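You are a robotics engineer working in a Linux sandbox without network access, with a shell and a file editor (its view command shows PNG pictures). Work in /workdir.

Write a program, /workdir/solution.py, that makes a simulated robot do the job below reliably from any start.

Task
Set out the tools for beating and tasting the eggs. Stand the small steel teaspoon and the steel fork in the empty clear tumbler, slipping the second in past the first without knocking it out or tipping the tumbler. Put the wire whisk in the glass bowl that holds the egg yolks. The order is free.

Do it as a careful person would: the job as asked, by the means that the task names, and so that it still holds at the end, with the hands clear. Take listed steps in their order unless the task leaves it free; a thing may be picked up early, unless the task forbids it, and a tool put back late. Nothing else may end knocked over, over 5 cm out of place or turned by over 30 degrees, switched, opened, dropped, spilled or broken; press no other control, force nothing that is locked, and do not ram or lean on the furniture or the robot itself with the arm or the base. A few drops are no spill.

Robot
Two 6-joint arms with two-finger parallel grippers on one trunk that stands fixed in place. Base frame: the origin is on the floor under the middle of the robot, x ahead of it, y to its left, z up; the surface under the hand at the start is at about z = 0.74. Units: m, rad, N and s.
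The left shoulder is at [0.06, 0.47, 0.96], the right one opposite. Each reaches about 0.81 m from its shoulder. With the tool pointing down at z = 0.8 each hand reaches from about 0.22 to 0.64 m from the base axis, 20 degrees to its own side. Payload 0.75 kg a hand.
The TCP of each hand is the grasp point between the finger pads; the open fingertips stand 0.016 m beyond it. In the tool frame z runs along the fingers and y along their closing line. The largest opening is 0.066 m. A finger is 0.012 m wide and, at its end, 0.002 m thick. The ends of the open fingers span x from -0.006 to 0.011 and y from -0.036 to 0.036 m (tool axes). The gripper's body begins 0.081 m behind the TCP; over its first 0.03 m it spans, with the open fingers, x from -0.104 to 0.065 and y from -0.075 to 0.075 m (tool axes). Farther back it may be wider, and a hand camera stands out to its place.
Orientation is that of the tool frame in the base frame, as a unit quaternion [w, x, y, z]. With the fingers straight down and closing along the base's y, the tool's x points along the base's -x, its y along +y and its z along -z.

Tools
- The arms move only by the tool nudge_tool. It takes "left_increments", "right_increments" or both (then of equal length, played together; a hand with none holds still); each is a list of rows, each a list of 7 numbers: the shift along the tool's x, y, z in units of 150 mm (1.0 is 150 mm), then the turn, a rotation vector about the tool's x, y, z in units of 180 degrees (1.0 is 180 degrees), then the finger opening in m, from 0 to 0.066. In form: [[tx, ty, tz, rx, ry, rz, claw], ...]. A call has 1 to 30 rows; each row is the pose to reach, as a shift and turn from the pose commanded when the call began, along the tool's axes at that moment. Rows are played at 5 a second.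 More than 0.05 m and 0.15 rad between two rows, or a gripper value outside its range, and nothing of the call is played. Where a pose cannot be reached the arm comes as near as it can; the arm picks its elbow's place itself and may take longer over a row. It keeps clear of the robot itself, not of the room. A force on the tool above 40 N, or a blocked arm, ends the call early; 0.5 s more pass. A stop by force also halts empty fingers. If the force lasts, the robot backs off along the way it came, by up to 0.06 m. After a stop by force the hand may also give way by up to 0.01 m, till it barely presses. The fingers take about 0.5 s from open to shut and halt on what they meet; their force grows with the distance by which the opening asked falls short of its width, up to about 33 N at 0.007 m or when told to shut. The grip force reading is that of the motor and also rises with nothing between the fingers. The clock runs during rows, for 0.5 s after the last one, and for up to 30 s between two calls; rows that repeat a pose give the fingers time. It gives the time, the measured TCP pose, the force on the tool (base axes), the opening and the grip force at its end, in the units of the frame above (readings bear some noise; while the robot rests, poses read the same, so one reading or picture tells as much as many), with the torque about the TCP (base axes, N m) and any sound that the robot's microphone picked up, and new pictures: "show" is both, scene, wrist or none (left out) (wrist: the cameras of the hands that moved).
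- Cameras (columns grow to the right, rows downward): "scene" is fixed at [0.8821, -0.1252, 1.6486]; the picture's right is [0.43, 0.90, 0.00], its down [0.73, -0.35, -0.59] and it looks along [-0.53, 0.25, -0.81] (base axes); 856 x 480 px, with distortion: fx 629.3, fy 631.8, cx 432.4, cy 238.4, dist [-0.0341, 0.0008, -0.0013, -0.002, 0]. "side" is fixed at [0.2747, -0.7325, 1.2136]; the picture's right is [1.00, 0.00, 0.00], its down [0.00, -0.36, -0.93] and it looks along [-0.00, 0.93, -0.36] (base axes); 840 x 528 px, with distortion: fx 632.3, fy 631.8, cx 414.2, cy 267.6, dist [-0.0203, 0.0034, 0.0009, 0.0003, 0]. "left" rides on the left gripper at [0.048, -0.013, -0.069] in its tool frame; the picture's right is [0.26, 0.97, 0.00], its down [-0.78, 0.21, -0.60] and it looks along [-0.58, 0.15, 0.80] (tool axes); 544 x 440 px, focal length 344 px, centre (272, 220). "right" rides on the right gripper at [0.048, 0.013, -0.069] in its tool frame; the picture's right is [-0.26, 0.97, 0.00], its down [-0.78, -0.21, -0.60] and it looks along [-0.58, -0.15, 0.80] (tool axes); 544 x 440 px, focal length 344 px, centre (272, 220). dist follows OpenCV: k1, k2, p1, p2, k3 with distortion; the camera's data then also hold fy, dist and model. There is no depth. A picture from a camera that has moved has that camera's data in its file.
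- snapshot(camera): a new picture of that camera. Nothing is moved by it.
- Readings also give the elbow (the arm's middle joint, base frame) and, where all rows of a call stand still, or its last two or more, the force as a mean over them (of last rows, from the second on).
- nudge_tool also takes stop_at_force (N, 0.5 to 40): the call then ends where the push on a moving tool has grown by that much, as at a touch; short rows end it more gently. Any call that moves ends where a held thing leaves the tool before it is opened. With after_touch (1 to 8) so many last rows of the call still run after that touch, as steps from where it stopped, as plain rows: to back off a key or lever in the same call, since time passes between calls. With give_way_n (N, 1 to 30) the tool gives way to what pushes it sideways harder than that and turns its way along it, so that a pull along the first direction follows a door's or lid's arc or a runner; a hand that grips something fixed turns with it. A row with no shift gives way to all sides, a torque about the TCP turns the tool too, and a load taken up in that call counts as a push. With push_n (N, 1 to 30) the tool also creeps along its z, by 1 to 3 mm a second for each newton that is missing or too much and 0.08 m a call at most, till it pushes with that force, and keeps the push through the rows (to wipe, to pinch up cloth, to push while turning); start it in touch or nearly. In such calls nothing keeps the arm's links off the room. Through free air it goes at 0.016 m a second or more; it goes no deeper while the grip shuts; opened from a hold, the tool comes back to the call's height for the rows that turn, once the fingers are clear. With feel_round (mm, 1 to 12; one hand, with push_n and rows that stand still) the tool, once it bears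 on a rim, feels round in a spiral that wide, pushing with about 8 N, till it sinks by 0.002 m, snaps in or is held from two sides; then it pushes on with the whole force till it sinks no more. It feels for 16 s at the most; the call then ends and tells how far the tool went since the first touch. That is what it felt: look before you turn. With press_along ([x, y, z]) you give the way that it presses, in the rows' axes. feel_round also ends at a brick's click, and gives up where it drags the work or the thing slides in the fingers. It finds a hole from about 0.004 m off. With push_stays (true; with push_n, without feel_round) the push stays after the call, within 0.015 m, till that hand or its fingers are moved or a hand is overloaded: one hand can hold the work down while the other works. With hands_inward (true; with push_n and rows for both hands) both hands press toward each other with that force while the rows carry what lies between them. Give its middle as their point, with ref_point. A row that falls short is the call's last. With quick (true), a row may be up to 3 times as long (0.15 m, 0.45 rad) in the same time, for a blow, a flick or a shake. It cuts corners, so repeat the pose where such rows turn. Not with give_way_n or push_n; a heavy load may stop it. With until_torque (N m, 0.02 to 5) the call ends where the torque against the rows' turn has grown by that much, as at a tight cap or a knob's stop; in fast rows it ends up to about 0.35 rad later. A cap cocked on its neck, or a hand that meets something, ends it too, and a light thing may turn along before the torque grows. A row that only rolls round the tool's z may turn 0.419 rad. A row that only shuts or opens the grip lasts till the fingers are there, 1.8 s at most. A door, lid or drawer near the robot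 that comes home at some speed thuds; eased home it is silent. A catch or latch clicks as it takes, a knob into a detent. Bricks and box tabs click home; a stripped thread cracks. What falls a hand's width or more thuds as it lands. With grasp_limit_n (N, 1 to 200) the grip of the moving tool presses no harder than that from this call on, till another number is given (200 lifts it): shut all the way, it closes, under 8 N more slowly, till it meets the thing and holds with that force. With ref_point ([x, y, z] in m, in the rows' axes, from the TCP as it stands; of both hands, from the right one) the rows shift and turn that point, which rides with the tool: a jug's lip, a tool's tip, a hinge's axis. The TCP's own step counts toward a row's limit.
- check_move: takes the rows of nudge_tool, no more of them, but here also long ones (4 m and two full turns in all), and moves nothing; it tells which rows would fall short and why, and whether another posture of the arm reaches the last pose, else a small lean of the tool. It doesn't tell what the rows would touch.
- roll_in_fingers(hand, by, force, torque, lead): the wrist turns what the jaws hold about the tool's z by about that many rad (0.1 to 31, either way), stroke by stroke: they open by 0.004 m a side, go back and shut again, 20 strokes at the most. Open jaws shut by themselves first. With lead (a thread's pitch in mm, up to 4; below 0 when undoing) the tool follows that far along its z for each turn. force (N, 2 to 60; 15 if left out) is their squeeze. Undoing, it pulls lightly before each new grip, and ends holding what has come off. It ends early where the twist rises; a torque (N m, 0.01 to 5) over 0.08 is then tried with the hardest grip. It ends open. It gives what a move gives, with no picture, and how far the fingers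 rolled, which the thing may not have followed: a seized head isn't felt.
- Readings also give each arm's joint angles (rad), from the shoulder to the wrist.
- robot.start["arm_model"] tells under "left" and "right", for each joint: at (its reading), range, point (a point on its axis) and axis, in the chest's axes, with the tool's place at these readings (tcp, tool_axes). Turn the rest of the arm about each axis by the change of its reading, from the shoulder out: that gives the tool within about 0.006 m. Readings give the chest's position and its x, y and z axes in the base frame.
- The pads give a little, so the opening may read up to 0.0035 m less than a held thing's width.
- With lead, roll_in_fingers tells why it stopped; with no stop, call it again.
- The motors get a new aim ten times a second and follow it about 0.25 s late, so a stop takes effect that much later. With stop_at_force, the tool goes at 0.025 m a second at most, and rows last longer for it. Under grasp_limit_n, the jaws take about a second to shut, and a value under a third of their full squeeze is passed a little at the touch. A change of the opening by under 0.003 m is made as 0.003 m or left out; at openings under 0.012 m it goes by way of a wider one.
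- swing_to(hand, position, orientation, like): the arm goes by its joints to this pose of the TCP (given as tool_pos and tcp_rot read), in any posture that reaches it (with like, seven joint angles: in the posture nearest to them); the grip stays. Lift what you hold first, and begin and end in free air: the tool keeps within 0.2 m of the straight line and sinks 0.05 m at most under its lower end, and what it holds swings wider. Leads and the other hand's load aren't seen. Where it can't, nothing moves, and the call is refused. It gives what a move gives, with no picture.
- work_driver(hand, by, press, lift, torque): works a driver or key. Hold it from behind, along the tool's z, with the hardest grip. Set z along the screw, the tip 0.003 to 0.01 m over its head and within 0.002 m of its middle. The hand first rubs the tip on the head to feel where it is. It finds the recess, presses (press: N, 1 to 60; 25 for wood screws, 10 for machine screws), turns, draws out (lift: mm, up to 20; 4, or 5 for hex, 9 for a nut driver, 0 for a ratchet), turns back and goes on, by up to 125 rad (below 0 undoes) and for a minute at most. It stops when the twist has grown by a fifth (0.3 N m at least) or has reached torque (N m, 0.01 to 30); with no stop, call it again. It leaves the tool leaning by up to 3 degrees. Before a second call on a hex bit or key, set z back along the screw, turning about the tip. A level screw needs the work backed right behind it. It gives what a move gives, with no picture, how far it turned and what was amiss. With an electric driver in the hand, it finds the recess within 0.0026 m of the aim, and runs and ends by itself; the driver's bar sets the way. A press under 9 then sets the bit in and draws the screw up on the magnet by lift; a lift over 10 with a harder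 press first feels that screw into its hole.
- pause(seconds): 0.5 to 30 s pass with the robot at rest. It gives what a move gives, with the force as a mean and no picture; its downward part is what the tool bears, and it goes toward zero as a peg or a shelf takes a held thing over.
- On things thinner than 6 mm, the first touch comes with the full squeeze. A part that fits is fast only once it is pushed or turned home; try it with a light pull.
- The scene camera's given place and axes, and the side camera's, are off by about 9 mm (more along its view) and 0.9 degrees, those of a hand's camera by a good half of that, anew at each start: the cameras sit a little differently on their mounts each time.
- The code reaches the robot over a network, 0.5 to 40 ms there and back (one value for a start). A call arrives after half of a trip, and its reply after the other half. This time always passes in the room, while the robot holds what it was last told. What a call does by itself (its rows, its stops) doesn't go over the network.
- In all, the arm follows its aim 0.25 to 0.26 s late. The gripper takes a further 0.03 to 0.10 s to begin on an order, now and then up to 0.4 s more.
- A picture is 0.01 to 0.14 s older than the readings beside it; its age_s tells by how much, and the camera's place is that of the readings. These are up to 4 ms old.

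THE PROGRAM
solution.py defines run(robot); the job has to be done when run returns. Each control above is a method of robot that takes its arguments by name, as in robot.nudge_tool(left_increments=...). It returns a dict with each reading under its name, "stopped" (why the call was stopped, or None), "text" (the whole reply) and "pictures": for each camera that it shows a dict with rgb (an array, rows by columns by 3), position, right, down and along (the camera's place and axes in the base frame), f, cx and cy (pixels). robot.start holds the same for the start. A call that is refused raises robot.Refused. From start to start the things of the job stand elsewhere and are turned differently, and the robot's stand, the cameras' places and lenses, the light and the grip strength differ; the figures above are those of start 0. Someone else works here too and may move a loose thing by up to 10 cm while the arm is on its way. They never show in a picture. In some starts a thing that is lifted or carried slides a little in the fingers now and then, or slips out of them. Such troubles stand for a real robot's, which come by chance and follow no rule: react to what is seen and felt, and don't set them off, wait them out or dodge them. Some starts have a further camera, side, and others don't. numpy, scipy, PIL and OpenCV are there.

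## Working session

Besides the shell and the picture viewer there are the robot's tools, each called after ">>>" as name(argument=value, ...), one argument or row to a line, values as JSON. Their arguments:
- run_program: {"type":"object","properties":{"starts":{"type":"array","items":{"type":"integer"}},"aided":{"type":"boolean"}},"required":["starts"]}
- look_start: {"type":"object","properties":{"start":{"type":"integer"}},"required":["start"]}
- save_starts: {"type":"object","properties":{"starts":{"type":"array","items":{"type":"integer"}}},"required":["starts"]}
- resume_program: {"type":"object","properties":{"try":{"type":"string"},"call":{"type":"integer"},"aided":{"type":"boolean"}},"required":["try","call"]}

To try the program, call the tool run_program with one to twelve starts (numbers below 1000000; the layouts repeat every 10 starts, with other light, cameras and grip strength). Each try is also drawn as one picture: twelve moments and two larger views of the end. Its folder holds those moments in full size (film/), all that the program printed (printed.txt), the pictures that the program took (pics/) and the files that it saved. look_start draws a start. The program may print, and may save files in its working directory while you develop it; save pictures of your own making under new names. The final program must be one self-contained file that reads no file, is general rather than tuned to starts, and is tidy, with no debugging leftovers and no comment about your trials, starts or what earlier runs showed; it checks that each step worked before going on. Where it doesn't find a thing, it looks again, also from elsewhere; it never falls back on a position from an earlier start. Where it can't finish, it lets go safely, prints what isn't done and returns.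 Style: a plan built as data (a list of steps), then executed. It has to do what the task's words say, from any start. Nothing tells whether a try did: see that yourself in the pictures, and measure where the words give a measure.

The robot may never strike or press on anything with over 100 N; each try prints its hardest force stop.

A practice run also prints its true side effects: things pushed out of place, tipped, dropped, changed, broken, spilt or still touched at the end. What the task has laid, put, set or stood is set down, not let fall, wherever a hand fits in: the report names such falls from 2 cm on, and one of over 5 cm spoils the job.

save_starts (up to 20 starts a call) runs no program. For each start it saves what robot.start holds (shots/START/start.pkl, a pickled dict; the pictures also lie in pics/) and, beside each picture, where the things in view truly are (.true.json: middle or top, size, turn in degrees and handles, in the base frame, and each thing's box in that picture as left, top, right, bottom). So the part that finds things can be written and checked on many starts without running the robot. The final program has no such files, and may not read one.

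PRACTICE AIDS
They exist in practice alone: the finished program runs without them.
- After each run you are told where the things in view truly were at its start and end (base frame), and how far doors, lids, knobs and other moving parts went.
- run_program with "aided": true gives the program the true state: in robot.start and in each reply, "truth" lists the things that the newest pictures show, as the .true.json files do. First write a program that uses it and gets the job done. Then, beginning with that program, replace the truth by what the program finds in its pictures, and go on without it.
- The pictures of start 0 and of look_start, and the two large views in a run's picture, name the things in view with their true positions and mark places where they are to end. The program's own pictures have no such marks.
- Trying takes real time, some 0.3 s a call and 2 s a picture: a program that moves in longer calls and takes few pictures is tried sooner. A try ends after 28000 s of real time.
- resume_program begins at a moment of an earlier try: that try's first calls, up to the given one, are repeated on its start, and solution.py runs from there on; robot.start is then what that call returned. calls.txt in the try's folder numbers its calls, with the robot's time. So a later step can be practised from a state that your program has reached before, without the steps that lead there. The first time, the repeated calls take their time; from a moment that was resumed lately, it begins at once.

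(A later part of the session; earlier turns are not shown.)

```bash
cd /workdir && cat src/20_vision.py
```

```text
# ---------------------------------------------------------------- seeing

RANDOM = np.random.default_rng(0)
WORKTOP = np.array([[0.18, -0.60], [0.75, 0.50]])
CIRCLE = heading(np.linspace(0, 2 * np.pi, 48, endpoint=False))
# A finger's edges as its own camera sees them: tool x, y outward from the pad, z.
FINGER_EDGE = np.array([[0.016, 0.024, -0.035], [0.005, 0.0015, 0.016],
                        [-0.005, 0.0, 0.016], [-0.022, 0.005, -0.035]])


def climb(score, guess, spread, tries=300, rounds=8):
    """Maximise score over rows of parameters by drawing ever closer round the best rows."""
    best, step = np.atleast_2d(guess), np.array(spread, float)
    for _ in range(rounds):
        drawn = best[RANDOM.integers(len(best), size=tries)] + RANDOM.normal(size=(tries, len(step))) * step
        drawn[:len(best)] = best
        value = score(drawn)
        best = drawn[np.argsort(-value)[:12]]
        step = 0.35 * (step + np.minimum(best.std(0), step))
    middle = best.mean(0)
    at_middle = score(middle[None])[0]
    return (middle, at_middle) if at_middle > value.max() - 0.02 else (best[0], value.max())


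def table_grid(area, step, height=TABLE):
    x, y = np.meshgrid(*(np.arange(a, b, step) for a, b in zip(*area)), indexing="ij")
    return np.stack([x, y, np.full_like(x, height)], -1)


def around(point, reach):
    return point[:2] + np.array([[-reach], [reach]])


def blur(image, sigma):
    return cv2.GaussianBlur(np.float32(image), (0, 0), sigma)


class View:
    """One picture with its camera, moved by `shift`. A hand's picture comes with its tool's pose and opening."""

    def __init__(self, picture, shift=np.zeros(3), tool=None, opening=None):
        self.eye = picture["position"] + shift
        axes = np.stack([picture["right"], picture["down"], picture["along"]], 1)
        self.R = Rotation.from_matrix(axes).as_matrix()
        self.focal = np.array([picture["f"], picture.get("fy", picture["f"])])
        self.centre = np.array([picture["cx"], picture["cy"]]) - 0.5
        self.lens = picture.get("dist")
        light = np.log(picture["rgb"].astype(np.float32) + 8)
        self.grey = light.mean(2)
        self.warmth = blur(light[..., 0] - light[..., 1:].mean(2), 0.8)
        self.yellow = light[..., 1] - light[..., 2]
        self.busy = np.minimum(blur(abs(blur(self.grey, 0.6) - blur(self.grey, 2)), 1.5) / 0.05, 1)
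        self.clear = np.ones_like(self.grey)
        self.tool, self.opening = tool, opening
        if tool is not None:
            self.hide_fingers()
        self.learn_table()

    def project(self, points):
        q = (points - self.eye) @ self.R
        uv = np.clip(q[..., :2] / np.maximum(q[..., 2:], 0.005), -2, 2)
        if self.lens is not None:
            k1, k2, p1, p2, k3 = self.lens
            r2 = (uv * uv).sum(-1, keepdims=True)
            skew = uv[..., :1] * p2 + uv[..., 1:] * p1
            uv = uv * (1 + r2 * (k1 + r2 * (k2 + r2 * k3)) + 2 * skew) + r2 * [p2, p1]
        return uv * self.focal + self.centre

    def sample(self, image, uv):
        flat = uv.reshape(-1, 2).astype(np.float32)
        rows = np.resize(flat, (len(flat) // 1000 + 1, 1000, 2))
        return cv2.remap(image, rows, None, cv2.INTER_LINEAR).ravel()[:len(flat)].reshape(uv.shape[:-1])

    def pixel(self, points):
        """What one pixel spans at these places."""
        return np.linalg.norm(points - self.eye, axis=-1) / self.focal[0]

    def at_height(self, point, height):
        """The place at that height on the ray through the point."""
        return self.eye + (point - self.eye) * (height - self.eye[2]) / (point[2] - self.eye[2])

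    def finger_edges(self, shift=np.zeros(3)):
        corners = [(FINGER_EDGE + [0, self.opening / 2, 0]) * [1, side, 1] for side in (-1, 1)]
        return self.project(self.tool.place(np.array(corners) - shift[..., None, None, :]))

    def hide_fingers(self):
        for a, b, c, d in self.finger_edges():
            outer, inner = b + 2000 * unit(a - b), c + 2000 * unit(d - c)
            wedge = np.array([outer, b, c, inner, outer + inner - b]).astype(np.int32)
            cv2.fillPoly(self.clear, [wedge], 0)
            cv2.polylines(self.clear, [wedge], True, 0, 5)

    def outlines(self, thing, poses, margin):
        """The utensil's outline in the picture at each pose, widened by so many pixels."""
        middle, step, half = (part[:, :SECTIONS] for part in sections(self, thing, poses))
        out = step * half[..., None] + margin * unit(step)
        return np.int32(np.round(np.concatenate([middle + out, (middle - out)[:, ::-1]], 1)))

    def hide(self, thing, pose, margin):
        """Leave the steel of this utensil, and so many metres round it, out of later searches."""
        outline = self.outlines(thing, stack([pose]), 0)
        cv2.fillPoly(self.plain, outline, 0)
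        cv2.polylines(self.plain, outline, True, 0, int(2 * margin / self.pixel(pose.p)) + 1)

    def mount_error(self):
        """How far the camera sits from its given place, told by the dark fingers' edges."""
        grey = blur(self.grey, 1.5)
        part = np.linspace([0.6, 0.2, 0.02], [0.98, 0.8, 0.4], 8).T[..., None]

        def contrast(shifts):
            edge = self.finger_edges(shifts)
            way = np.diff(edge, axis=2)[..., None, :]
            spots = edge[:, :, :-1, None] + way * part
            out = unit(way)[..., ::-1] * np.array([[1, -1], [-1, 1]])[:, None, None]
            steps = [self.sample(grey, spots + out * d) - self.sample(grey, spots - out * d) for d in (2, 6)]
            return np.clip(steps, 0, 1).mean((0, 2, 3, 4))

        return climb(contrast, np.zeros(3), [0.004] * 3, 600)

    def learn_table(self):
        """Measure each pixel's warmth (tint) and darkness (shade) against the bare table near it."""
        spots = table_grid([(0.25, -0.55), (0.55, 0.3)], 0.004)
        uv = self.project(spots)
        shown = self.sample(self.clear, uv) > 0.99
        self.tint, self.shade, self.plain, self.bare = np.zeros((4, *self.grey.shape), np.float32)
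        if shown.sum() < 50:
            return
        grey, warmth = (self.sample(image, uv[shown]) for image in (self.grey, self.warmth))
        level = np.percentile(grey, 70)
        counts, edges = np.histogram(warmth[grey > level - 0.3], np.arange(-0.6, 0.6, 0.004))
        hue = edges[np.convolve(counts, [1, 2, 3, 2, 1], "same").argmax()] + 0.002
        self.bare = np.float32((abs(blur(self.warmth, 2) - hue) < 0.015) & (self.grey > level - 0.7))
        sigma = min(40, 0.03 / self.pixel(spots[shown]).min())

        def spread(image):
            small = cv2.resize(np.float32(image), None, fx=0.25, fy=0.25, interpolation=cv2.INTER_AREA)
            return cv2.resize(blur(small, sigma / 4), image.shape[::-1])

        for width in (0.04, 0.022):
            table = self.clear * (abs(self.warmth - hue) < width) * (self.grey > level - 0.45)
            weight = spread(table) + 0.01
            hue = (spread(table * self.warmth) + 0.01 * hue) / weight
            level = (spread(table * self.grey) + 0.01 * level) / weight
        self.tint, self.shade = np.float32(self.warmth - hue), np.float32(level - self.grey)
        self.plain = self.clear * (abs(self.tint) < 0.1)


def sections(view, thing, poses):
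    """For each pose and section of a utensil: its pixel, pixels per metre across it, half its width."""
    spine = poses.place(thing.spine)
    across = unit(np.cross(poses.R[:, None, :, 0], spine - view.eye))
    share = across @ poses.R
    middle = view.project(spine)
    step = (view.project(spine + across * 0.005) - middle) / 0.005
    return middle, step, np.hypot(thing.wide * share[..., 1], thing.thick * share[..., 2])


def neck_match(view, poses):
    """1 where the picture is busy with the whisk's wires right up to its handle, and calm on the handle."""
    spine = poses.place(WHISK.point(WHISK.wires + np.outer([-1, 1], [3, 6, 10, 15, 22, 32]).ravel() / 1000))
    axis = poses.R[:, None, :, 0]
    uv = view.project(spine + unit(np.cross(axis, np.cross(view.eye - spine, axis))) * WHISK.gauge / 2)
    wires, handle = np.split((view.sample(view.busy, uv) - 0.5) * view.sample(view.clear, uv), 2, 1)
    return (wires - handle).mean(1)


def steel_match(view, thing, poses, slack=0.0, hidden_weight=1.0):
    """How well the picture shows the utensil at each pose; 1 is a perfect match.

    Steel is warmer in hue than the table, or mirrors something much darker or brighter.
    """
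    middle, step, half = sections(view, thing, poses)
    beside = half + np.maximum(0.0015, 2.2 / np.maximum(np.linalg.norm(step, axis=-1), 1)) + slack
    offsets = np.array([-beside, beside] + [half * k for k in (-0.85, -0.55, -0.25, 0.25, 0.55, 0.85)])
    uv = middle + offsets[..., None] * step
    grey, tint = view.sample(view.grey, uv), view.sample(view.tint, uv)
    seen = view.sample(view.plain, uv[:2]).min(0) > 0.99
    warm = (tint[2:] - 0.004) / np.where(thing.wiry, 0.018, 0.028)
    dark = (grey[:2].min(0) - grey[2:] - 0.2) / 0.35
    bright = (grey[2:] - grey[:2].max(0) - 0.1) / 0.3
    halves = np.clip(np.max([warm, dark, bright], 0), 0, 1).reshape(2, 3, *half.shape)
    cue = np.where(thing.wiry, halves.max(1), halves.mean(1))
    cue = 0.5 * (cue.min(0) + cue.mean(0)) - np.clip((tint[:2].max(0) - 0.015) / 0.03, 0, 1)
    beyond_the_ends = np.clip(cue * seen, 0, 1)[:, SECTIONS + 2 * (thing is WHISK):].sum(1)
    weight = np.where(seen, 1, hidden_weight) * np.where(thing.wiry & (thing is WHISK), 0.5, 1)
    match = np.average(np.where(seen, cue, 0.35)[:, :SECTIONS], 1, weight[:, :SECTIONS]) - 0.04 * beyond_the_ends
    return 0.75 * match + 0.3 * neck_match(view, poses) if thing is WHISK else match


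def handle_match(view, thing, poses, slack=0.0):
    """How well the picture shows the neck and both edges of a thick handle at each pose; 1 is a perfect match."""
    middle, step, half = (part[:, :SECTIONS][:, ~thing.wiry[:SECTIONS]] for part in sections(view, thing, poses))
    offsets = np.array([[side * (half + out) for side in (-1, 1)] for out in (-0.0015 - slack, 0.0015 + slack)])
    uv = middle + offsets[..., None] * step
    inside, outside = view.sample(view.grey, uv)
    cue = np.clip(abs(inside - outside) / 0.2, 0, 1) * view.sample(view.clear, uv[1])
    return 0.55 * cue.min(0).mean(1) + 0.55 * neck_match(view, poses)


def lying(rows):
    """Poses on the table from rows of x, y, z and yaw."""
    return Pose(rows[..., :3], turn(2, rows[..., 3]))


def candidates(view, thing, seeds):
    """The best poses of a lying utensil whose handle covers one of the seeds, as (score, pose)."""
    rows = np.array([np.c_[seeds + heading(yaw) * 0.2 * thing.length, np.full(len(seeds), yaw)]
                     for yaw in rad(np.arange(0, 360, 4))])
    scores = np.ravel([steel_match(view, thing, lying(part), 0.002) for part in rows])
    rows, found = rows.reshape(-1, 4), []
    for _ in range(6):
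        row = rows[scores.argmax()]
        scores[(apart(rows, row) < 0.03) & (abs(wrap(rows[:, 3] - row[3])) < 0.4)] = -1
        row, score = climb(lambda r: steel_match(view, thing, lying(r)) - (8 * (r[:, 2] - TABLE)) ** 2,
                           row, [0.004, 0.004, 0.003, 0.04], 200, 6)
        found.append((score, lying(row)))
    return found


def refit(view, thing, pose):
    """Adjust a lying utensil's pose to a near picture; height and slope take up the arm's errors."""
    def poses(rows):
        return Pose(pose.p + rows[..., :3], turn(2, rows[..., 3]) @ pose.R @ turn(1, rows[..., 4]))

    def score(rows):
        tried = poses(rows)
        slope = tried.R[:, 2, 0]
        under_the_hand = tried.p[:, 2] + slope * ((view.tool.p - tried.p)[:, :2] * tried.R[:, :2, 0]).sum(1)
        doubt = (20 * (under_the_hand - TABLE)) ** 2 + 2 * slope ** 2 + 40 * (rows[:, :3] ** 2).sum(1)
        return steel_match(view, thing, tried, hidden_weight=0.05) - doubt

    row, best = climb(score, np.zeros(5), [0.006, 0.006, 0.006, 0.04, 0.04], 400, 10)
    return best, poses(row)


def overlap(a, pose_a, b, pose_b):
    gaps = apart(pose_a.place(a.spine)[:, None], pose_b.place(b.spine)) - a.wide[:, None] - b.wide
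    return max((gaps.min(0) < 0).mean(), (gaps.min(1) < 0).mean()) > 0.3


def identify(view, things, area):
    """The utensils that lie in the area, as {thing: (score, pose)}; no steel is counted twice."""
    spots = table_grid(area, 0.002, TABLE + 0.006)
    uv = view.project(spots)
    cue = np.maximum(view.sample(view.tint, uv) / 0.03, (view.sample(view.shade, uv) - 0.4) / 0.5)
    cue = blur(np.clip(cue, 0, 1), 0.8) * (cv2.blur(view.sample(view.plain, uv), (11, 11)) > 0.8)
    cue *= np.minimum(cv2.blur(view.sample(view.bare, uv), (21, 21)), 0.3)
    order = np.argsort(-cue[::2, ::2], axis=None)[:500]
    seeds = spots[::2, ::2].reshape(-1, 3)[order] - UP * 0.006
    choices = [[None] + [(thing, *c) for c in candidates(view, thing, seeds) if c[0] > 0.6] for thing in things]

    def worth(choice):
        if any(overlap(a, pose_a, b, pose_b) for (a, _, pose_a), (b, _, pose_b) in combinations(choice, 2)):
            return -1
        return sum((score - 0.6) * thing.length ** 0.5 for thing, score, _ in choice)

    best = max(([c for c in choice if c] for choice in product(*choices)), key=worth)
    return {thing: (score, pose) for thing, score, pose in best}


def disc(radius):
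    return cv2.getStructuringElement(cv2.MORPH_ELLIPSE, (2 * radius + 1, 2 * radius + 1))


def line_size(pixel):
    return int(np.clip(0.004 / pixel, 2, 12))


def dark_lines(view, pixel):
    """How much darker thin lines are than what lies beside them, where a pixel spans so much."""
    return cv2.morphologyEx(blur(view.grey, 0.7), cv2.MORPH_BLACKHAT, disc(line_size(pixel)))


def find_tumbler(view, area):
    """The middle of the tumbler's rim, which shows as a thin dark ring, and how sure that is."""
    spots = table_grid(area, 0.003, TABLE + TUMBLER.height).reshape(-1, 3)
    spots = spots[view.sample(np.ones_like(view.grey), view.project(spots)) > 0.5]
    if len(spots) == 0:
        return None, 0
    pixel = np.percentile(view.pixel(spots), 30)
    size = line_size(pixel)
    line = dark_lines(view, pixel) * view.clear
    strong = np.clip(line / 0.3, 0, 1)
    wide = cv2.dilate(strong, disc(max(1, size // 2))) - blur(strong, 3 * size)
    ring = CIRCLE * (TUMBLER.radius - 0.0015)
    spots = np.concatenate([view.eye + (spots - view.eye) * k for k in (0.95, 1.0, 1.05)])
    rough = sum(view.sample(wide, view.project(spots + point)) for point in ring[::2])
    soft = blur(np.sqrt(line), max(0.7, 0.0007 / pixel))

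    def rims(rows):
        middle = rows[:, :3] + unit(rows[:, :3] - view.eye) * rows[:, 3:4]
        return Pose(middle, turn(0, rows[:, 4]) @ turn(1, rows[:, 5]))

    def darkness(rows):
        return view.sample(soft, view.project(rims(rows).place(ring))).mean(1) - 0.5 * (rows[:, 4:] ** 2).sum(1)

    spread = [0.001, 0.001, 0.001, 6 * pixel, 0.03, 0.03]
    fits = [climb(darkness, np.r_[spots[k], 0, 0, 0], spread) for k in np.argsort(-rough)[:3]]
    rim = rims(max(fits, key=lambda fit: fit[1])[0][None])
    peak = cv2.dilate(line, disc(1))
    on, inside, outside = (view.sample(peak, view.project(rim.place(ring * k))) for k in (1, 0.8, 1.2))
    return rim.p[0], ((on > 0.12) & (on > 1.5 * np.minimum(inside, outside))).mean()


def find_bowl(view, area):
    """The middle of the rim of the bluish glass bowl, and how sure that is."""
    spots = table_grid(area, 0.006, TABLE + BOWL.height)
    bluish = np.float32(view.tint < -0.045) * (view.shade < 1.2) * view.clear
    spots = spots[cv2.blur(view.sample(bluish, view.project(spots)), (29, 29)) > 0.15]
    if len(spots) == 0:
        return None, 0
    walls = np.array([CIRCLE * BOWL.radius * width - UP * BOWL.height * depth
                      for width, depth in ((1, 0), (0.88, 0.4), (0.7, 0.72))])
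    tint, grey = blur(view.tint, 1), blur(view.grey, 1)

    def edge(centres, gap):
        middle = view.project(centres)[:, None]
        out = view.project(centres[:, None, None] + walls) - middle[:, None]
        out = np.take_along_axis(out, np.linalg.norm(out, axis=-1).argmax(1)[:, None, :, None], 1)[:, 0]
        uv = np.array([middle + out * (1 - gap), middle + out * (1 + gap)])
        (inner, outer), (dim, light) = view.sample(tint, uv), view.sample(grey, uv)
        cue = np.maximum((np.minimum(outer, 0.02) - inner) / 0.06, np.minimum(light - dim, 0.25) / 0.35)
        return np.where(view.sample(view.clear, uv).min(0) > 0.99, np.clip(cue, 0, 1), 0.25).mean(1)

    first = spots[edge(spots, 0.09).argmax()]
    centre, _ = climb(lambda c: edge(c, 0.025) + edge(c, 0.06) - (10 * (c[:, 2] - first[2])) ** 2,
                      first, [0.006] * 3)
    return centre, edge(centre[None], 0.05)[0]


def shows_yolks(view, rim):
    uv = view.project(table_grid(around(rim, 0.06), 0.003, TABLE + 0.015))
    yellow = view.sample(view.yellow - np.median(view.yellow[view.plain > 0]), uv)
    return ((yellow > 0.35) & (view.sample(view.tint, uv) > 0.45)).mean() > 0.03


def find_vessel(view, vessel, area):
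    return (find_tumbler if vessel is TUMBLER else find_bowl)(view, area)


def past_the_fingers(views):
    """What shut fingers leave free of these pictures from one hand: all but the large dark parts."""
    grey = blur(np.max([view.grey for view in views], 0), 1.5)
    fingers = np.uint8(views[0].clear == 0)
    limit = (np.median(grey[fingers > 0]) + np.percentile(grey, 92)) / 2
    dark = np.uint8(grey < limit)
    dark[:fingers.any(1).argmax() - 10] = 0
    return 1 - np.float32(cv2.dilate(cv2.morphologyEx(dark, cv2.MORPH_OPEN, disc(24)), disc(4)))


def find_held(views, thing, pose):
    """Adjust a held utensil's pose for how it has swivelled, and slid out, between the pads.

    Only what is held stays put between two pictures that the hand takes from different places.
    """
    light = [blur(np.exp(view.grey - np.percentile(view.grey, 92)), 1) for view in views]
    first, last = (np.array(np.gradient(image)) for image in light)
    agree = (first * last).sum(0) - 0.5 * ((first - last) ** 2).sum(0)
    edges = np.clip(np.sqrt(np.maximum(agree, 0)) / 0.012 - 0.3, 0, 1)
    changed = np.clip(abs(light[0] - light[1]) / 0.06 - 0.5, 0, 1)
    dark = np.maximum(*light) < 0.25
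    weight = np.float32(np.maximum(edges, 0.12 * dark) - 0.12 - 0.3 * changed) * past_the_fingers(views)
    view = views[-1]
    pads = view.tool @ Pose(np.array([0, 0, 0.012]), np.eye(3))

    def poses(rows):
        swivel = Pose(np.zeros(3), turn(1, rows[..., 3]) @ turn(2, rows[..., 4]))
        return pads @ swivel @ pads.inverse() @ pose @ Pose(rows[..., :3], np.eye(3))

    def covered(outline):
        inside = cv2.fillPoly(np.zeros(weight.shape, np.uint8), [outline], 1)
        return cv2.mean(weight, inside)[0] * cv2.countNonZero(inside) / 2000

    def score(rows):
        doubt = ((rows * [15, 80, 60, 0.5, 5]) ** 2).sum(1) + (200 * np.minimum(rows[:, 0], 0)) ** 2
        return [covered(outline) for outline in view.outlines(thing, poses(rows), 3)] - doubt

    seeds = [(slid, 0, 0, swivel, 0) for slid in np.linspace(0, 0.02, 5) for swivel in rad(np.arange(-9, 36, 3))]
    row, _ = climb(score, seeds, [0.003, 0.001, 0.001, 0.03, 0.015])
    return poses(row)


def rim_past_fingers(views, rim):
    """The tumbler's rim near that place, and how sure that is, from the arc beside a held utensil.

    The last of two pictures counts; lines that are in both belong to the hand.
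    """
    free, view = past_the_fingers(views), views[-1]
    before, line = (np.clip(dark_lines(v, v.pixel(rim)) / 0.3, 0, 1) for v in views)
    line = np.clip(line - before, 0, 1) * free
    ring = heading(np.linspace(0, 2 * np.pi, 96, endpoint=False)) * (TUMBLER.radius - 0.0015)

    def along(image, rims):
        return view.sample(image, view.project(rims[..., None, :] + ring))

    def score(image, rims):
        return along(image, rims).mean(1) - 30 * (((rims - rim) * [1, 1, 3]) ** 2).sum(1)

    rough, fine = (blur(line, sigma) - blur(line, 12) for sigma in (2.5, 1.5))
    spots = table_grid(around(rim, 0.025), 0.001, rim[2]).reshape(-1, 3)
    found, _ = climb(lambda rims: score(fine, rims), spots[np.argsort(-score(rough, spots))[:12]], [0.001] * 3)
    hits = (along(cv2.dilate(line, disc(2)), found) > 0.4).sum()
    return found, (hits + 2) / (along(free, np.array([rim, found])).sum(1).max() + 4)


def leaning(thing, vessel, rim, rows):
    """Poses in a vessel from rows of: x and y of the foot, x and y at the rim's height, roll."""
    level = np.zeros(rows.shape[:-1] + (1,))
    foot = rim + np.concatenate([rows[..., :2], level + vessel.floor - vessel.height], -1)
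    down = foot - rim - np.concatenate([rows[..., 2:4], level + thing.thick[-5]], -1)
    R = turn(2, bearing(down)) @ turn(1, -np.arcsin(unit(down)[..., 2])) @ turn(0, rows[..., 4])
    R = R @ turn(1, np.arctan2(*(thing.point(thing.foot) - thing.point(0.11))[[2, 0]]))
    return Pose(foot - R @ thing.point(thing.foot), R)


def find_leaning(view, thing, vessel, rim, yaw):
    """How well the picture shows the utensil leaning in the vessel, and its pose; yaw is the likeliest."""
    def score(rows, slack=0.0):
        poses = leaning(thing, vessel, rim, rows)
        foot, top = np.linalg.norm(rows[:, :2], axis=1), np.linalg.norm(rows[:, 2:4], axis=1)
        outside = np.maximum(foot - vessel.play, 0) + np.maximum(top - vessel.radius + 0.003, 0)
        turned = np.clip(abs(wrap(bearing(poses.R[..., 0]) - yaw)) - 0.3, 0, 0.7)
        if thing is WHISK:
            return handle_match(view, thing, poses, slack) - 30 * outside - turned
        return steel_match(view, thing, poses, slack, 0.3) - 30 * outside - 0.3 * turned

    seeds = np.array([np.r_[heading(a)[:2] * vessel.play * part, heading(a + b)[:2] * (0.004 - vessel.radius), roll]
                      for a, b, part, roll in product(rad(np.arange(0, 360, 6)), rad(np.arange(-60, 61, 12)),
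                                                      (-0.5, 0, 0.5, 0.75, 1), (0, np.pi / 2, np.pi))])
    row, best = climb(score, seeds[np.argsort(-score(seeds, 0.002))[:12]], [0.003] * 4 + [0.3], 500)
    return best, leaning(thing, vessel, rim, row)
```

```bash
cd /workdir && cat src/30_arm.py src/40_plan.py
```

```text
# ---------------------------------------------------------------- one arm

OPEN = 0.066
FINGERTIP = 0.016
CAMERA = np.array([0.048, 0.0, -0.069])
# The hand rests so far under what it is told, and on its way it may trail so much lower yet.
SAG, TRAIL = 0.009, 0.025
# The hand as balls in the tool frame: x, y, z, radius. A finger's y counts from its pad.
FINGER_BALLS = np.array([[0, 2, 11, 5], [0, 5, -3, 9], [0, 9, -20, 14], [14, 13, -45, 16],
                         [-14, 13, -45, 16], [0, 12, -65, 20]]) / 1000
BODY_BALLS = np.array([[0, y, -94, 22] for y in (-57, -20, 20, 57)] + [
    [48, 0, -80, 20], [-78, 0, -115, 34], [-40, 0, -125, 25], [0, 0, -130, 38], [0, 0, -170, 40]]) / 1000


class Trouble(Exception):
    """A step did not work; the message tells how."""


def fingers_down(yaw, pitch=0.0, roll=0.0):
    """Tool axes with the camera looking toward yaw and the fingers pitched toward it."""
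    return turn(2, yaw) @ turn(0, roll) @ turn(1, np.pi - np.asarray(pitch))


class Arm:
    def __init__(self, robot, name):
        self.robot, self.name = robot, name
        model = robot.start["arm_model"][name]
        _, shoulder, _, elbow, _, wrist, _ = np.array(model["point"])
        self.shoulder = shoulder + robot.start["chest position"]
        self.side = np.sign(self.shoulder[1])
        self.upper, self.fore, self.hand = np.linalg.norm(
            [elbow - shoulder, wrist - elbow, model["tcp"] - wrist], axis=1)
        self.read(robot.start)
        self.aim, self.claw, self.adrift = self.pose, OPEN, True
        self.mount, self.contrast = np.zeros(3), 0.6
        self.calibrate(robot.start["pictures"][name])

    def read(self, reply):
        quaternion = np.roll(reply[f"{self.name}_tcp_rot"], -1)
        self.pose = Pose(np.array(reply[f"{self.name}_tool_pos"]), Rotation.from_quat(quaternion).as_matrix())
        self.opening = reply[f"{self.name}_grip_width"]
        self.angles = reply[f"{self.name}_joint angles"]
        self.push = reply[f"{self.name}_ft_force"][2]

    def wrist(self, pose):
        return pose.p - pose.R[..., 2] * self.hand

    def joints(self, pose):
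        """Swing, lift, bend, twist, nod and roll that give the tool this pose."""
        reach = self.wrist(pose) - self.shoulder
        cosine = ((reach ** 2).sum(-1) - self.upper ** 2 - self.fore ** 2) / (2 * self.upper * self.fore)
        swing, bend = bearing(reach), np.arccos(np.clip(cosine, -1, 1))
        lift = (np.arctan2(apart(reach, 0 * UP), reach[..., 2])
                - np.arctan2(self.fore * np.sin(bend), self.upper + self.fore * np.cos(bend)))
        M = (turn(2, swing) @ turn(1, lift + bend)).swapaxes(-1, -2) @ pose.R
        return np.stack([swing, lift, bend, bearing(M[..., 2]), np.arccos(np.clip(M[..., 2, 2], -1, 1)),
                         np.arctan2(M[..., 2, 1], -M[..., 2, 0])], -1)

    def elbow(self, joints):
        return self.shoulder + (turn(2, joints[..., 0]) @ turn(1, joints[..., 1]))[..., 2] * self.upper

    def pose_of(self, joints):
        swing, lift, bend, twist, nod, roll = np.moveaxis(joints, -1, 0)
        forearm = turn(2, swing) @ turn(1, lift + bend)
        R = forearm @ turn(2, twist) @ turn(1, nod) @ turn(2, roll)
        return Pose(self.elbow(joints) + forearm[..., 2] * self.fore + R[..., 2] * self.hand, R)

    def ease(self, pose):
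        """1 where the arm holds the pose with room to spare, 0 or less where it should not go."""
        span = np.linalg.norm(self.wrist(pose) - self.shoulder, axis=-1)
        _, lift, _, twist, nod, roll = np.moveaxis(self.joints(pose), -1, 0)
        return np.minimum(1, np.min([
            (self.upper + self.fore - 0.019 - span) / 0.035, (span - 0.22) / 0.05, (1.36 - lift) / 0.1,
            (nod - 0.15) / 0.25, (2.17 - nod) / 0.12, (3.03 - abs(twist)) / 0.25, (3.03 - abs(roll)) / 0.2], 0))

    def raised(self, pose, rise):
        """The pose so much higher, drawn in toward the shoulder where the arm would stretch more."""
        reach = self.wrist(pose) - self.shoulder
        span = np.maximum(np.linalg.norm(reach, axis=-1), 0.555)
        level = apart(reach, 0 * UP)
        most = np.sqrt(np.maximum(span ** 2 - (reach[..., 2] + rise) ** 2, 0.01))
        return pose + (UP * rise - heading(bearing(reach)) * np.maximum(level - most, 0)[..., None])

    def balls(self, pose, opening):
        """Centres and radii of balls that cover fingers, hand and forearm."""
        finger = FINGER_BALLS + [0, opening / 2, 0, 0]
        hand = np.concatenate([finger, finger * [1, -1, 1, 1], BODY_BALLS])
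        wrist, elbow = self.wrist(pose), self.elbow(self.joints(pose))
        forearm = np.stack([wrist + (elbow - wrist) * part for part in (0, 0.25, 0.5, 0.75)], -2)
        return np.concatenate([pose.place(hand[:, :3]), forearm], -2), np.r_[hand[:, 3], [0.045] * 4]

    def play(self, poses):
        """Run through poses that lie one row apart."""
        while poses:
            back = self.aim.inverse()
            part = list(takewhile(lambda pose: pose.angle_to(self.aim) < 2.8, poses[:30]))
            rows = [np.r_[step.p / 0.15, Rotation.from_matrix(step.R).as_rotvec() / np.pi, self.claw].tolist()
                    for step in (back @ pose for pose in part)]
            reply = self.robot.nudge_tool(**{f"{self.name}_increments": rows})
            self.read(reply)
            if reply["stopped"] or "out of reach" in reply["text"]:
                self.aim, self.adrift = self.pose, True
                raise Trouble(f"the {self.name} arm was stopped: {reply['stopped'] or 'out of reach'}")
            self.aim, poses = part[-1], poses[len(part):]

    def fix_aim(self):
        """Give the arm its pose outright, since a call that ends early leaves its aim unknown."""
        with suppress(self.robot.Refused):
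            here = self.pose
            self.read(self.robot.swing_to(
                hand=self.name, position=(here.p + UP * SAG).tolist(), like=self.angles,
                orientation=np.roll(Rotation.from_matrix(here.R).as_quat(), 1).tolist()))
            self.aim, self.adrift = here, False

    def line(self, goal, step=0.025):
        rows = 1 + int(max(np.linalg.norm(goal.p - self.aim.p) / step, self.aim.angle_to(goal) / 0.12))
        self.play(self.aim.steps_to(goal, rows))

    def steer(self, goal, step=0.012):
        """Go straight to the goal, allowing for how far the soft joints now trail their aim."""
        self.line(Pose(goal.p + self.aim.p - self.pose.p, goal.R @ self.pose.R.T @ self.aim.R), step)

    def lift(self, rise):
        self.line(self.raised(self.aim, rise), 0.015)

    def set_fingers(self, claw, sink=0.0):
        if sink:
            self.line(self.aim + UP * -sink)
        self.claw = claw
        self.play([self.aim] * 3)

    def lag(self):
        """How far the hand stands over its aim; it grows when something holds the hand up."""
        return self.pose.p[2] - self.aim.p[2]

    def come_down(self, goal):
        """Steer down to the goal in short moves, and go back up if something holds the hand up."""
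        for pose in self.pose.steps_to(goal, 1 + int(abs(self.pose.p[2] - goal.p[2]) / 0.016)):
            self.steer(pose)
            if self.lag() > 0.016:
                self.lift(0.1)
                raise Trouble(f"something is in the way of the {self.name} hand")

    def stop_pressing(self):
        self.line(self.aim + UP * (self.lag() - 0.004))

    def touch_down(self, expected, leeway):
        """Sink in small steps till the hand stops following, which should be near that height."""
        free_lag, free_push = 0.009, max(self.push, 7)
        while self.pose.p[2] > expected - 0.02:
            before = self.pose.p[2]
            self.line(self.aim + UP * -0.0025)
            if before - self.pose.p[2] > 0.0015:
                free_lag, free_push = max(self.lag(), 0.004), max(self.push, 5)
            elif self.lag() > free_lag + 0.004 or self.push > free_push + 5:
                self.stop_pressing()
                break
        if not -0.02 < self.pose.p[2] - expected < leeway:
            raise Trouble(f"the {self.name} hand did not meet the table where it should")

    def look(self):
        reply = self.robot.nudge_tool(show="wrist", **{f"{self.name}_increments": [[0.0] * 6 + [self.claw]]})
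        self.read(reply)
        self.calibrate(reply["pictures"][self.name])
        return View(reply["pictures"][self.name], self.pose.R @ self.mount, self.pose, self.opening)

    def calibrate(self, picture):
        """Keep the camera's place as told by the clearest picture of the open fingers so far."""
        if self.contrast < 0.9 and self.opening > OPEN - 0.005:
            shift, contrast = View(picture, tool=self.pose, opening=self.opening).mount_error()
            if contrast > self.contrast:
                self.mount, self.contrast = shift, contrast

# ---------------------------------------------------------------- choosing how to do it

LEAN = rad(17)
WHISK_SLOPE = rad(25)
DROOP = rad(15)
CELL = 0.005
# Heights over the grasp at which the hand looks, and how far back it stays to see the whole handle.
APPROACH = [(0.11, 0.05), (0.05, 0.03), (0.014, 0.0)]


@dataclass
class Grip:
    """Where and how an arm takes a lying utensil: distance from its tip and the fingers' angles."""
    arm: Arm
    thing: Utensil
    along: float
    pitch: float
    roll: float = 0.0
    skew: float = 0.0

    @property
    def opening(self):
        return self.thing.gauge + 0.025

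    @property
    def sink(self):
        """How far a rolled hand comes down as its lower finger shuts along the table."""
        return (self.opening - self.thing.gauge) / 2 * abs(np.sin(self.roll))

    def tool(self):
        """The tool's pose in the utensil's frame, with the open fingers on the table."""
        R = fingers_down(self.skew, self.pitch, self.roll)
        rise = 0.0055 * abs(np.sin(self.pitch)) + self.opening / 2 * abs(np.sin(self.roll))
        return Pose(np.array([self.thing.length / 2 - self.along, 0, rise]) - R[:, 2] * FINGERTIP, R)

    def shut(self):
        """Shutting the fingers turns the utensil in line with them."""
        return replace(self, skew=0.0)

    def above(self, pose, height, back):
        return self.arm.raised(pose @ (self.tool() + [-back, -2 * back * np.tan(self.roll), 0]), height)

    def held_at(self, pose):
        """The grip that the hand, as it stands, has on the utensil at that pose."""
        tool = pose.inverse() @ self.arm.pose
        fingers = tool.R[:, 2]
        return replace(self.shut(), along=self.thing.length / 2 - tool.p[0] - fingers[0] * FINGERTIP,
                       pitch=np.arctan2(fingers[0], -fingers[2]))

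    def holds(self):
        """Whether the fingers have the handle, be it by its edges or by its faces."""
        return 0.6 * self.thing.outline[-1, 3] < self.arm.opening < self.thing.gauge + 0.008


@dataclass
class Entry:
    """A way into a vessel: the utensil's poses over the mouth and at rest, counted from the rim's middle."""
    mouth: Pose
    rest: Pose

    def at(self, depth):
        """The way leads straight down at first, and ahead only near the floor."""
        return self.mouth + (self.rest.p - self.mouth.p) * np.power(depth, [6, 6, 1])


def entries(thing, vessel, foot):
    """All ways in. The whisk reaches to the far wall, lest its heavy handle tip it out over the rim.

    Cutlery goes in head first, leaning away from the hand, on the side of an earlier piece's foot.
    """
    for azimuth in rad(np.arange(-180.0, 180, 10)):
        ahead, aside = heading(azimuth), heading(azimuth + np.pi / 2)
        if vessel is TUMBLER:
            R = turn(2, azimuth + np.pi) @ turn(1, np.pi / 2 - LEAN)
            shift = aside * 0.006 * (aside @ foot) - ahead * 0.003 - R @ thing.point(0.02)
            yield Entry(Pose(shift + UP * 0.042, R), Pose(shift + UP * (0.028 - vessel.height), R))
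        else:
            R = turn(2, azimuth) @ turn(1, WHISK_SLOPE)
            head = Pose(-R @ thing.point(0.045), R)
            yield Entry(head + (ahead * 0.023 + UP * 0.06), head + (ahead * 0.048 + UP * (0.046 - vessel.height)))


def ball_gap(centres, radii, others, other_radii):
    return (np.linalg.norm(centres[..., None, :] - others, axis=-1) - other_radii).min(-1) - radii


def body_of(thing, pose):
    return pose.place(thing.spine[:SECTIONS:2]), np.maximum(thing.wide, thing.thick)[:SECTIONS:2]


class Table:
    """A map of what stands where, and the choices that follow from it.

    The fixed camera is off by much the same for all that it has `mapped`; that `offset` is
    learnt whenever a hand sees one of these things from close by.
    """

    def __init__(self, arms):
        self.arms = arms
        self.poses, self.placed, self.mapped = {}, {}, set()
        self.offset, self.whim = np.zeros(3), 0.0
        self.corner = self.bare = None

    def note(self, thing, pose):
        """Keep where a utensil lies, or a vessel stands with all that it holds."""
        pose = pose + UP * (TABLE + thing.height - pose.p[2])
        for content in self.inside(thing):
            self.poses[content] += pose.p - self.poses[thing].p
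        self.poses[thing] = pose
        self.placed.pop(thing, None)

    def agrees(self, thing, pose, within=0.05):
        known = self.poses.get(thing)
        return known is not None and apart(known.p, pose.p) < within and known.angle_to(pose) < 0.3

    def align(self, thing, pose):
        """Note what a hand sees from close by. If the map holds, it shifts along as a whole."""
        if thing in self.mapped and self.agrees(thing, pose, 0.06):
            shift = (pose.p - self.poses[thing].p) * [1, 1, 0]
            self.offset, self.corner = self.offset + shift, self.corner + shift[:2]
            self.poses = {other: known + shift for other, known in self.poses.items()}
        self.note(thing, pose)

    def inside(self, vessel):
        """What has been brought to the vessel, the latest first."""
        return [thing for thing, place in self.placed.items() if place is vessel][::-1]

    def choose(self, merits):
        """The number of the best option. After a failure, chance has a say, so as not to repeat it."""
        merits = np.asarray(merits)
        return (merits + self.whim * RANDOM.random(len(merits)) * (merits > 0.3)).argmax()

    def note_bare_parts(self, view):
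        bare = np.uint8(view.sample(view.bare, view.project(table_grid(WORKTOP, CELL))) > 0.5)
        bare = cv2.morphologyEx(np.pad(cv2.medianBlur(bare, 5), 9), cv2.MORPH_CLOSE, disc(7))
        self.corner, self.bare = WORKTOP[0] - 9 * CELL, cv2.distanceTransform(bare, cv2.DIST_L2, 3) * CELL

    def room(self, points):
        """How far these places lie inside the bare part of the table."""
        cell = np.clip(np.round((points[..., :2] - self.corner) / CELL), 0, np.array(self.bare.shape) - 1).astype(int)
        return self.bare[cell[..., 0], cell[..., 1]]

    def gap(self, centres, radii, without=()):
        """The least distance from these balls to the robot's stand, the vessels and the utensils.

        A piece in the tumbler may lean any way once another has gone in past it; it gets twice the room.
        """
        def to_block(beside, top):
            return np.hypot(np.maximum(beside, 0), np.maximum(centres[..., 2] - top, 0)) - radii

        gaps = [to_block(centres[..., 0] - 0.18, 0.85)]
        for thing, pose in self.poses.items():
            if thing in VESSELS:
                gaps.append(to_block(apart(centres, pose.p) - thing.radius, pose.p[2]))
            elif thing not in without:
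                gaps.append(ball_gap(centres, radii, *body_of(thing, pose)))
        for thing in [thing for thing in self.inside(TUMBLER) if thing not in without][1:]:
            beside = apart(centres, self.poses[TUMBLER].p) - 0.5 * thing.length
            gaps.append(to_block(beside, TABLE + thing.length) / 2)
        return np.min(gaps, 0).min(-1)

    def merit(self, arm, tool, opening, without=()):
        """1 for a pose of the tool that is easy and well clear of everything, 0 or less for a bad one."""
        centres, radii = arm.balls(tool, opening)
        body_height = (centres[..., 2] - radii - TABLE)[..., 2 * len(FINGER_BALLS):].min(-1)
        return np.minimum(arm.ease(tool), (np.minimum(self.gap(centres, radii, without), body_height) - 0.004) / 0.02)

    def grip_merit(self, grip, pose):
        stages = [(grip.above(pose, *APPROACH[0]), OPEN), (grip.above(pose, *APPROACH[1]), grip.opening),
                  (pose @ grip.tool(), grip.opening)]
        merit = np.min([self.merit(grip.arm, *stage, without=[grip.thing]) for stage in stages], 0)
        return merit - 0.3 * abs(grip.pitch - 0.2) - 0.5 * abs(grip.roll) - 0.8 * abs(grip.skew)

    def foot_in(self, vessel, but):
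        """The level direction to the foot of another utensil in the vessel; zero if there is none."""
        feet = [heading(bearing(self.poses[thing].R[:, 0])) for thing in self.inside(vessel) if thing is not but]
        return feet[0] if feet else np.zeros(3)

    def entry_merit(self, grip, vessel, entry):
        """How well the hand fits along this way in. A second piece best goes in crosswise to the first."""
        arm, merits = grip.arm, []
        tools = [(entry.at(depth) + self.poses[vessel].p) @ grip.shut().tool() for depth in (0, 0.5, 1)]
        for tool in tools + [backed_off(arm, tools[-1], vessel)]:
            merits.append(np.minimum(arm.ease(tool), 2 * self.merit(arm, tool, grip.opening, [grip.thing])))
        ahead = heading(bearing(entry.rest.R[..., 0])) * (-1 if vessel is TUMBLER else 1)
        return np.min(merits, 0) - 1.5 * (ahead @ self.foot_in(vessel, grip.thing)) ** 2 + 0.1 * (ahead[..., 0] - 1)

    def best_entry(self, grip, vessel):
        """The best way in, after its merit. A first piece should leave a crosswise way for the second."""
        foot = self.foot_in(vessel, grip.thing)
        ways = list(entries(grip.thing, vessel, foot))
        stacked = Entry(stack([way.mouth for way in ways]), stack([way.rest for way in ways]))
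        merits = self.entry_merit(grip, vessel, stacked)
        if vessel is TUMBLER and not foot.any():
            second = np.max([self.entry_merit(Grip(arm, FORK, FORK.holds[0], rad(12)), vessel, stacked)
                             for arm in self.arms], 0)
            crosswise = np.maximum(np.roll(second, len(ways) // 4), np.roll(second, -len(ways) // 4))
            merits += 0.5 * (np.maximum(crosswise, 0) - 1)
        best = self.choose(merits)
        return merits[best], ways[best]

    def placing_grips(self, thing, vessel):
        """Grips by the end of the handle, each with the merit of its best way into the vessel."""
        for arm, pitch in product(self.arms, rad([2, 12, 22, 32])):
            grip = Grip(arm, thing, thing.holds[0], pitch)
            merit, _ = self.best_entry(grip, vessel)
            if merit > -0.3:
                yield from ((merit, replace(grip, skew=skew)) for skew in rad([0, -10, 10]))

    def direct(self, thing, vessel, pose):
        """The best grip for taking the utensil from that pose straight to its vessel, after its merit."""
        options = [(self.grip_merit(grip, pose), entering, grip) for entering, grip in self.placing_grips(thing, vessel)]
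        if not options:
            raise Trouble(f"no arm finds a way into the {vessel.name}")
        *merits, grip = options[self.choose([min(merits) + 0.3 * sum(merits) for *merits, _ in options])]
        return min(merits), grip

    def stopover(self, thing, vessel, grips):
        """The best free spot to move the utensil to with one of these grips: merit, grip, pose."""
        spots = table_grid(WORKTOP, 0.025).reshape(-1, 3)
        spots = spots[self.room(spots) > 0.03]
        rows = np.concatenate([np.c_[spots, np.full(len(spots), yaw)] for yaw in rad(np.arange(0, 360, 15))])
        centres, radii = body_of(thing, lying(rows))
        free = np.minimum((self.room(centres) - radii).min(-1), self.gap(centres, radii, [thing]))
        rows, free = rows[free > 0.012], free[free > 0.012]
        if len(rows) == 0:
            raise Trouble(f"there is no free spot for the {thing.name}")
        onward = np.full(len(rows), -1.0)
        for merit, grip in self.placing_grips(thing, vessel):
            if grip.skew == 0:
                onward = np.maximum(onward, np.minimum(self.grip_merit(grip, lying(rows)), merit))
        onward = np.minimum(onward, free / 0.04)
        keep = np.argsort(-onward)[:600]
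        rows, onward, here = rows[keep], onward[keep], self.poses[thing]
        effort = 0.5 * apart(rows, here.p) + 0.04 * here.angle_to(lying(rows))
        options = []
        for taking, grip in grips:
            merit = np.minimum(np.minimum(self.grip_merit(grip.shut(), lying(rows)) + 0.2, taking + 0.2), onward)
            best = self.choose(merit - effort)
            options.append((merit[best] - effort[best] + 0.3 * taking, merit[best], grip, lying(rows[best])))
        return options[self.choose([option[0] for option in options])][1:]

    def carrying_grips(self, thing):
        """The best grips for just moving the utensil, with their merits."""
        holds = thing.holds[1:]
        grips = [Grip(arm, thing, *how) for arm in self.arms for how in product(
            holds, rad([-25, -12, 0, 12, 25, 40]), rad([0, -12, 12, -22, 22]), rad([0, -12, 12]))]
        rated = [(self.grip_merit(grip, self.poses[thing]) - 0.04 * holds.index(grip.along), grip) for grip in grips]
        return sorted(rated, key=lambda pair: -pair[0])[:20]

    def vantage(self, arm, target):
        """A pose of the open hand that has the target lengthwise between the fingers in its picture, with its merit."""
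        end, swerve, pitch = (a.ravel() for a in np.meshgrid(
            [0, np.pi], rad(np.arange(-75, 76, 15)), rad([-20, -10, 0, 10, 20, 30])))
        R = fingers_down(bearing(target.R[:, 0]) + end + swerve, pitch)
        tools = Pose(target.p + (R @ unit(CAMERA)) * 0.3, R)
        merits = np.minimum(arm.ease(tools), self.gap(*arm.balls(tools, OPEN)) / 0.07)
        merits = np.where(merits > 0.3, 1 + merits - 0.3 * abs(swerve) - 0.3 * abs(pitch), -1)
        best = self.choose(merits - 0.05 * tools.angle_to(arm.aim))
        return merits[best], Pose(tools.p[best], R[best])

    def route(self, arm, goal, load=None):
        """Rows that lead the arm up, across and down to the goal, as low as is safe."""
        other = next(a for a in self.arms if a is not arm)
        without, best = [load.thing] if load else [], (-np.inf, None)
        for level in np.arange(min(arm.aim.p[2], goal.p[2]), 1.25, 0.03):
            stops = [arm.aim] + [arm.raised(pose, max(0, level - pose.p[2])) for pose in (arm.aim, goal)] + [goal]
            legs = [joint_rows(arm, a, b) for a, b in zip(stops, stops[1:])]
            tools = arm.pose_of(legs[1]) + -TRAIL * UP
            centres, radii = arm.balls(tools, arm.claw)
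            gap = ball_gap(centres, radii, *other.balls(other.pose, OPEN)).min() - 0.02
            for grip in (load, replace(load, pitch=load.pitch + DROOP)) if load else ():
                carried, sizes = body_of(grip.thing, tools @ grip.tool().inverse())
                centres, radii = np.concatenate([centres, carried], -2), np.r_[radii, sizes]
            gap = min(gap, self.gap(centres, radii, without).min(), (centres[..., 2] - radii).min() - TABLE - 0.005)
            merit = min(gap / 0.025, 2 + 2 * min(arm.ease(stops[1]), arm.ease(stops[2])))
            if merit > best[0]:
                best = merit, np.concatenate([leg[1:] for leg in legs])
            if merit >= 1:
                break
        if best[0] < 0:
            raise Trouble(f"the {arm.name} arm finds no free way")
        return [arm.pose_of(joints) for joints in best[1]]


def backed_off(arm, tool, vessel):
    """Where the opened hand leaves the handle free and has the whole vessel in its picture."""
    back, rise = (0.06, 0.03) if vessel is TUMBLER else (0.04, 0.1)
    return arm.raised(tool + tool.R[..., 2] * -back, rise)


def joint_rows(arm, start, goal):
    """Joint angles from start to goal, near enough to each other to be played as rows."""
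    first, last = arm.joints(start), arm.joints(goal)
    fine = arm.pose_of(np.linspace(first, last, 21))
    steps = Pose(fine.p[1:], fine.R[1:]), Pose(fine.p[:-1], fine.R[:-1])
    most = max(np.linalg.norm(steps[0].p - steps[1].p, axis=1).max() / 0.035, steps[0].angle_to(steps[1]).max() / 0.13)
    return np.linspace(first, last, int(np.ceil(20 * most - 1e-3)) + 1)
```

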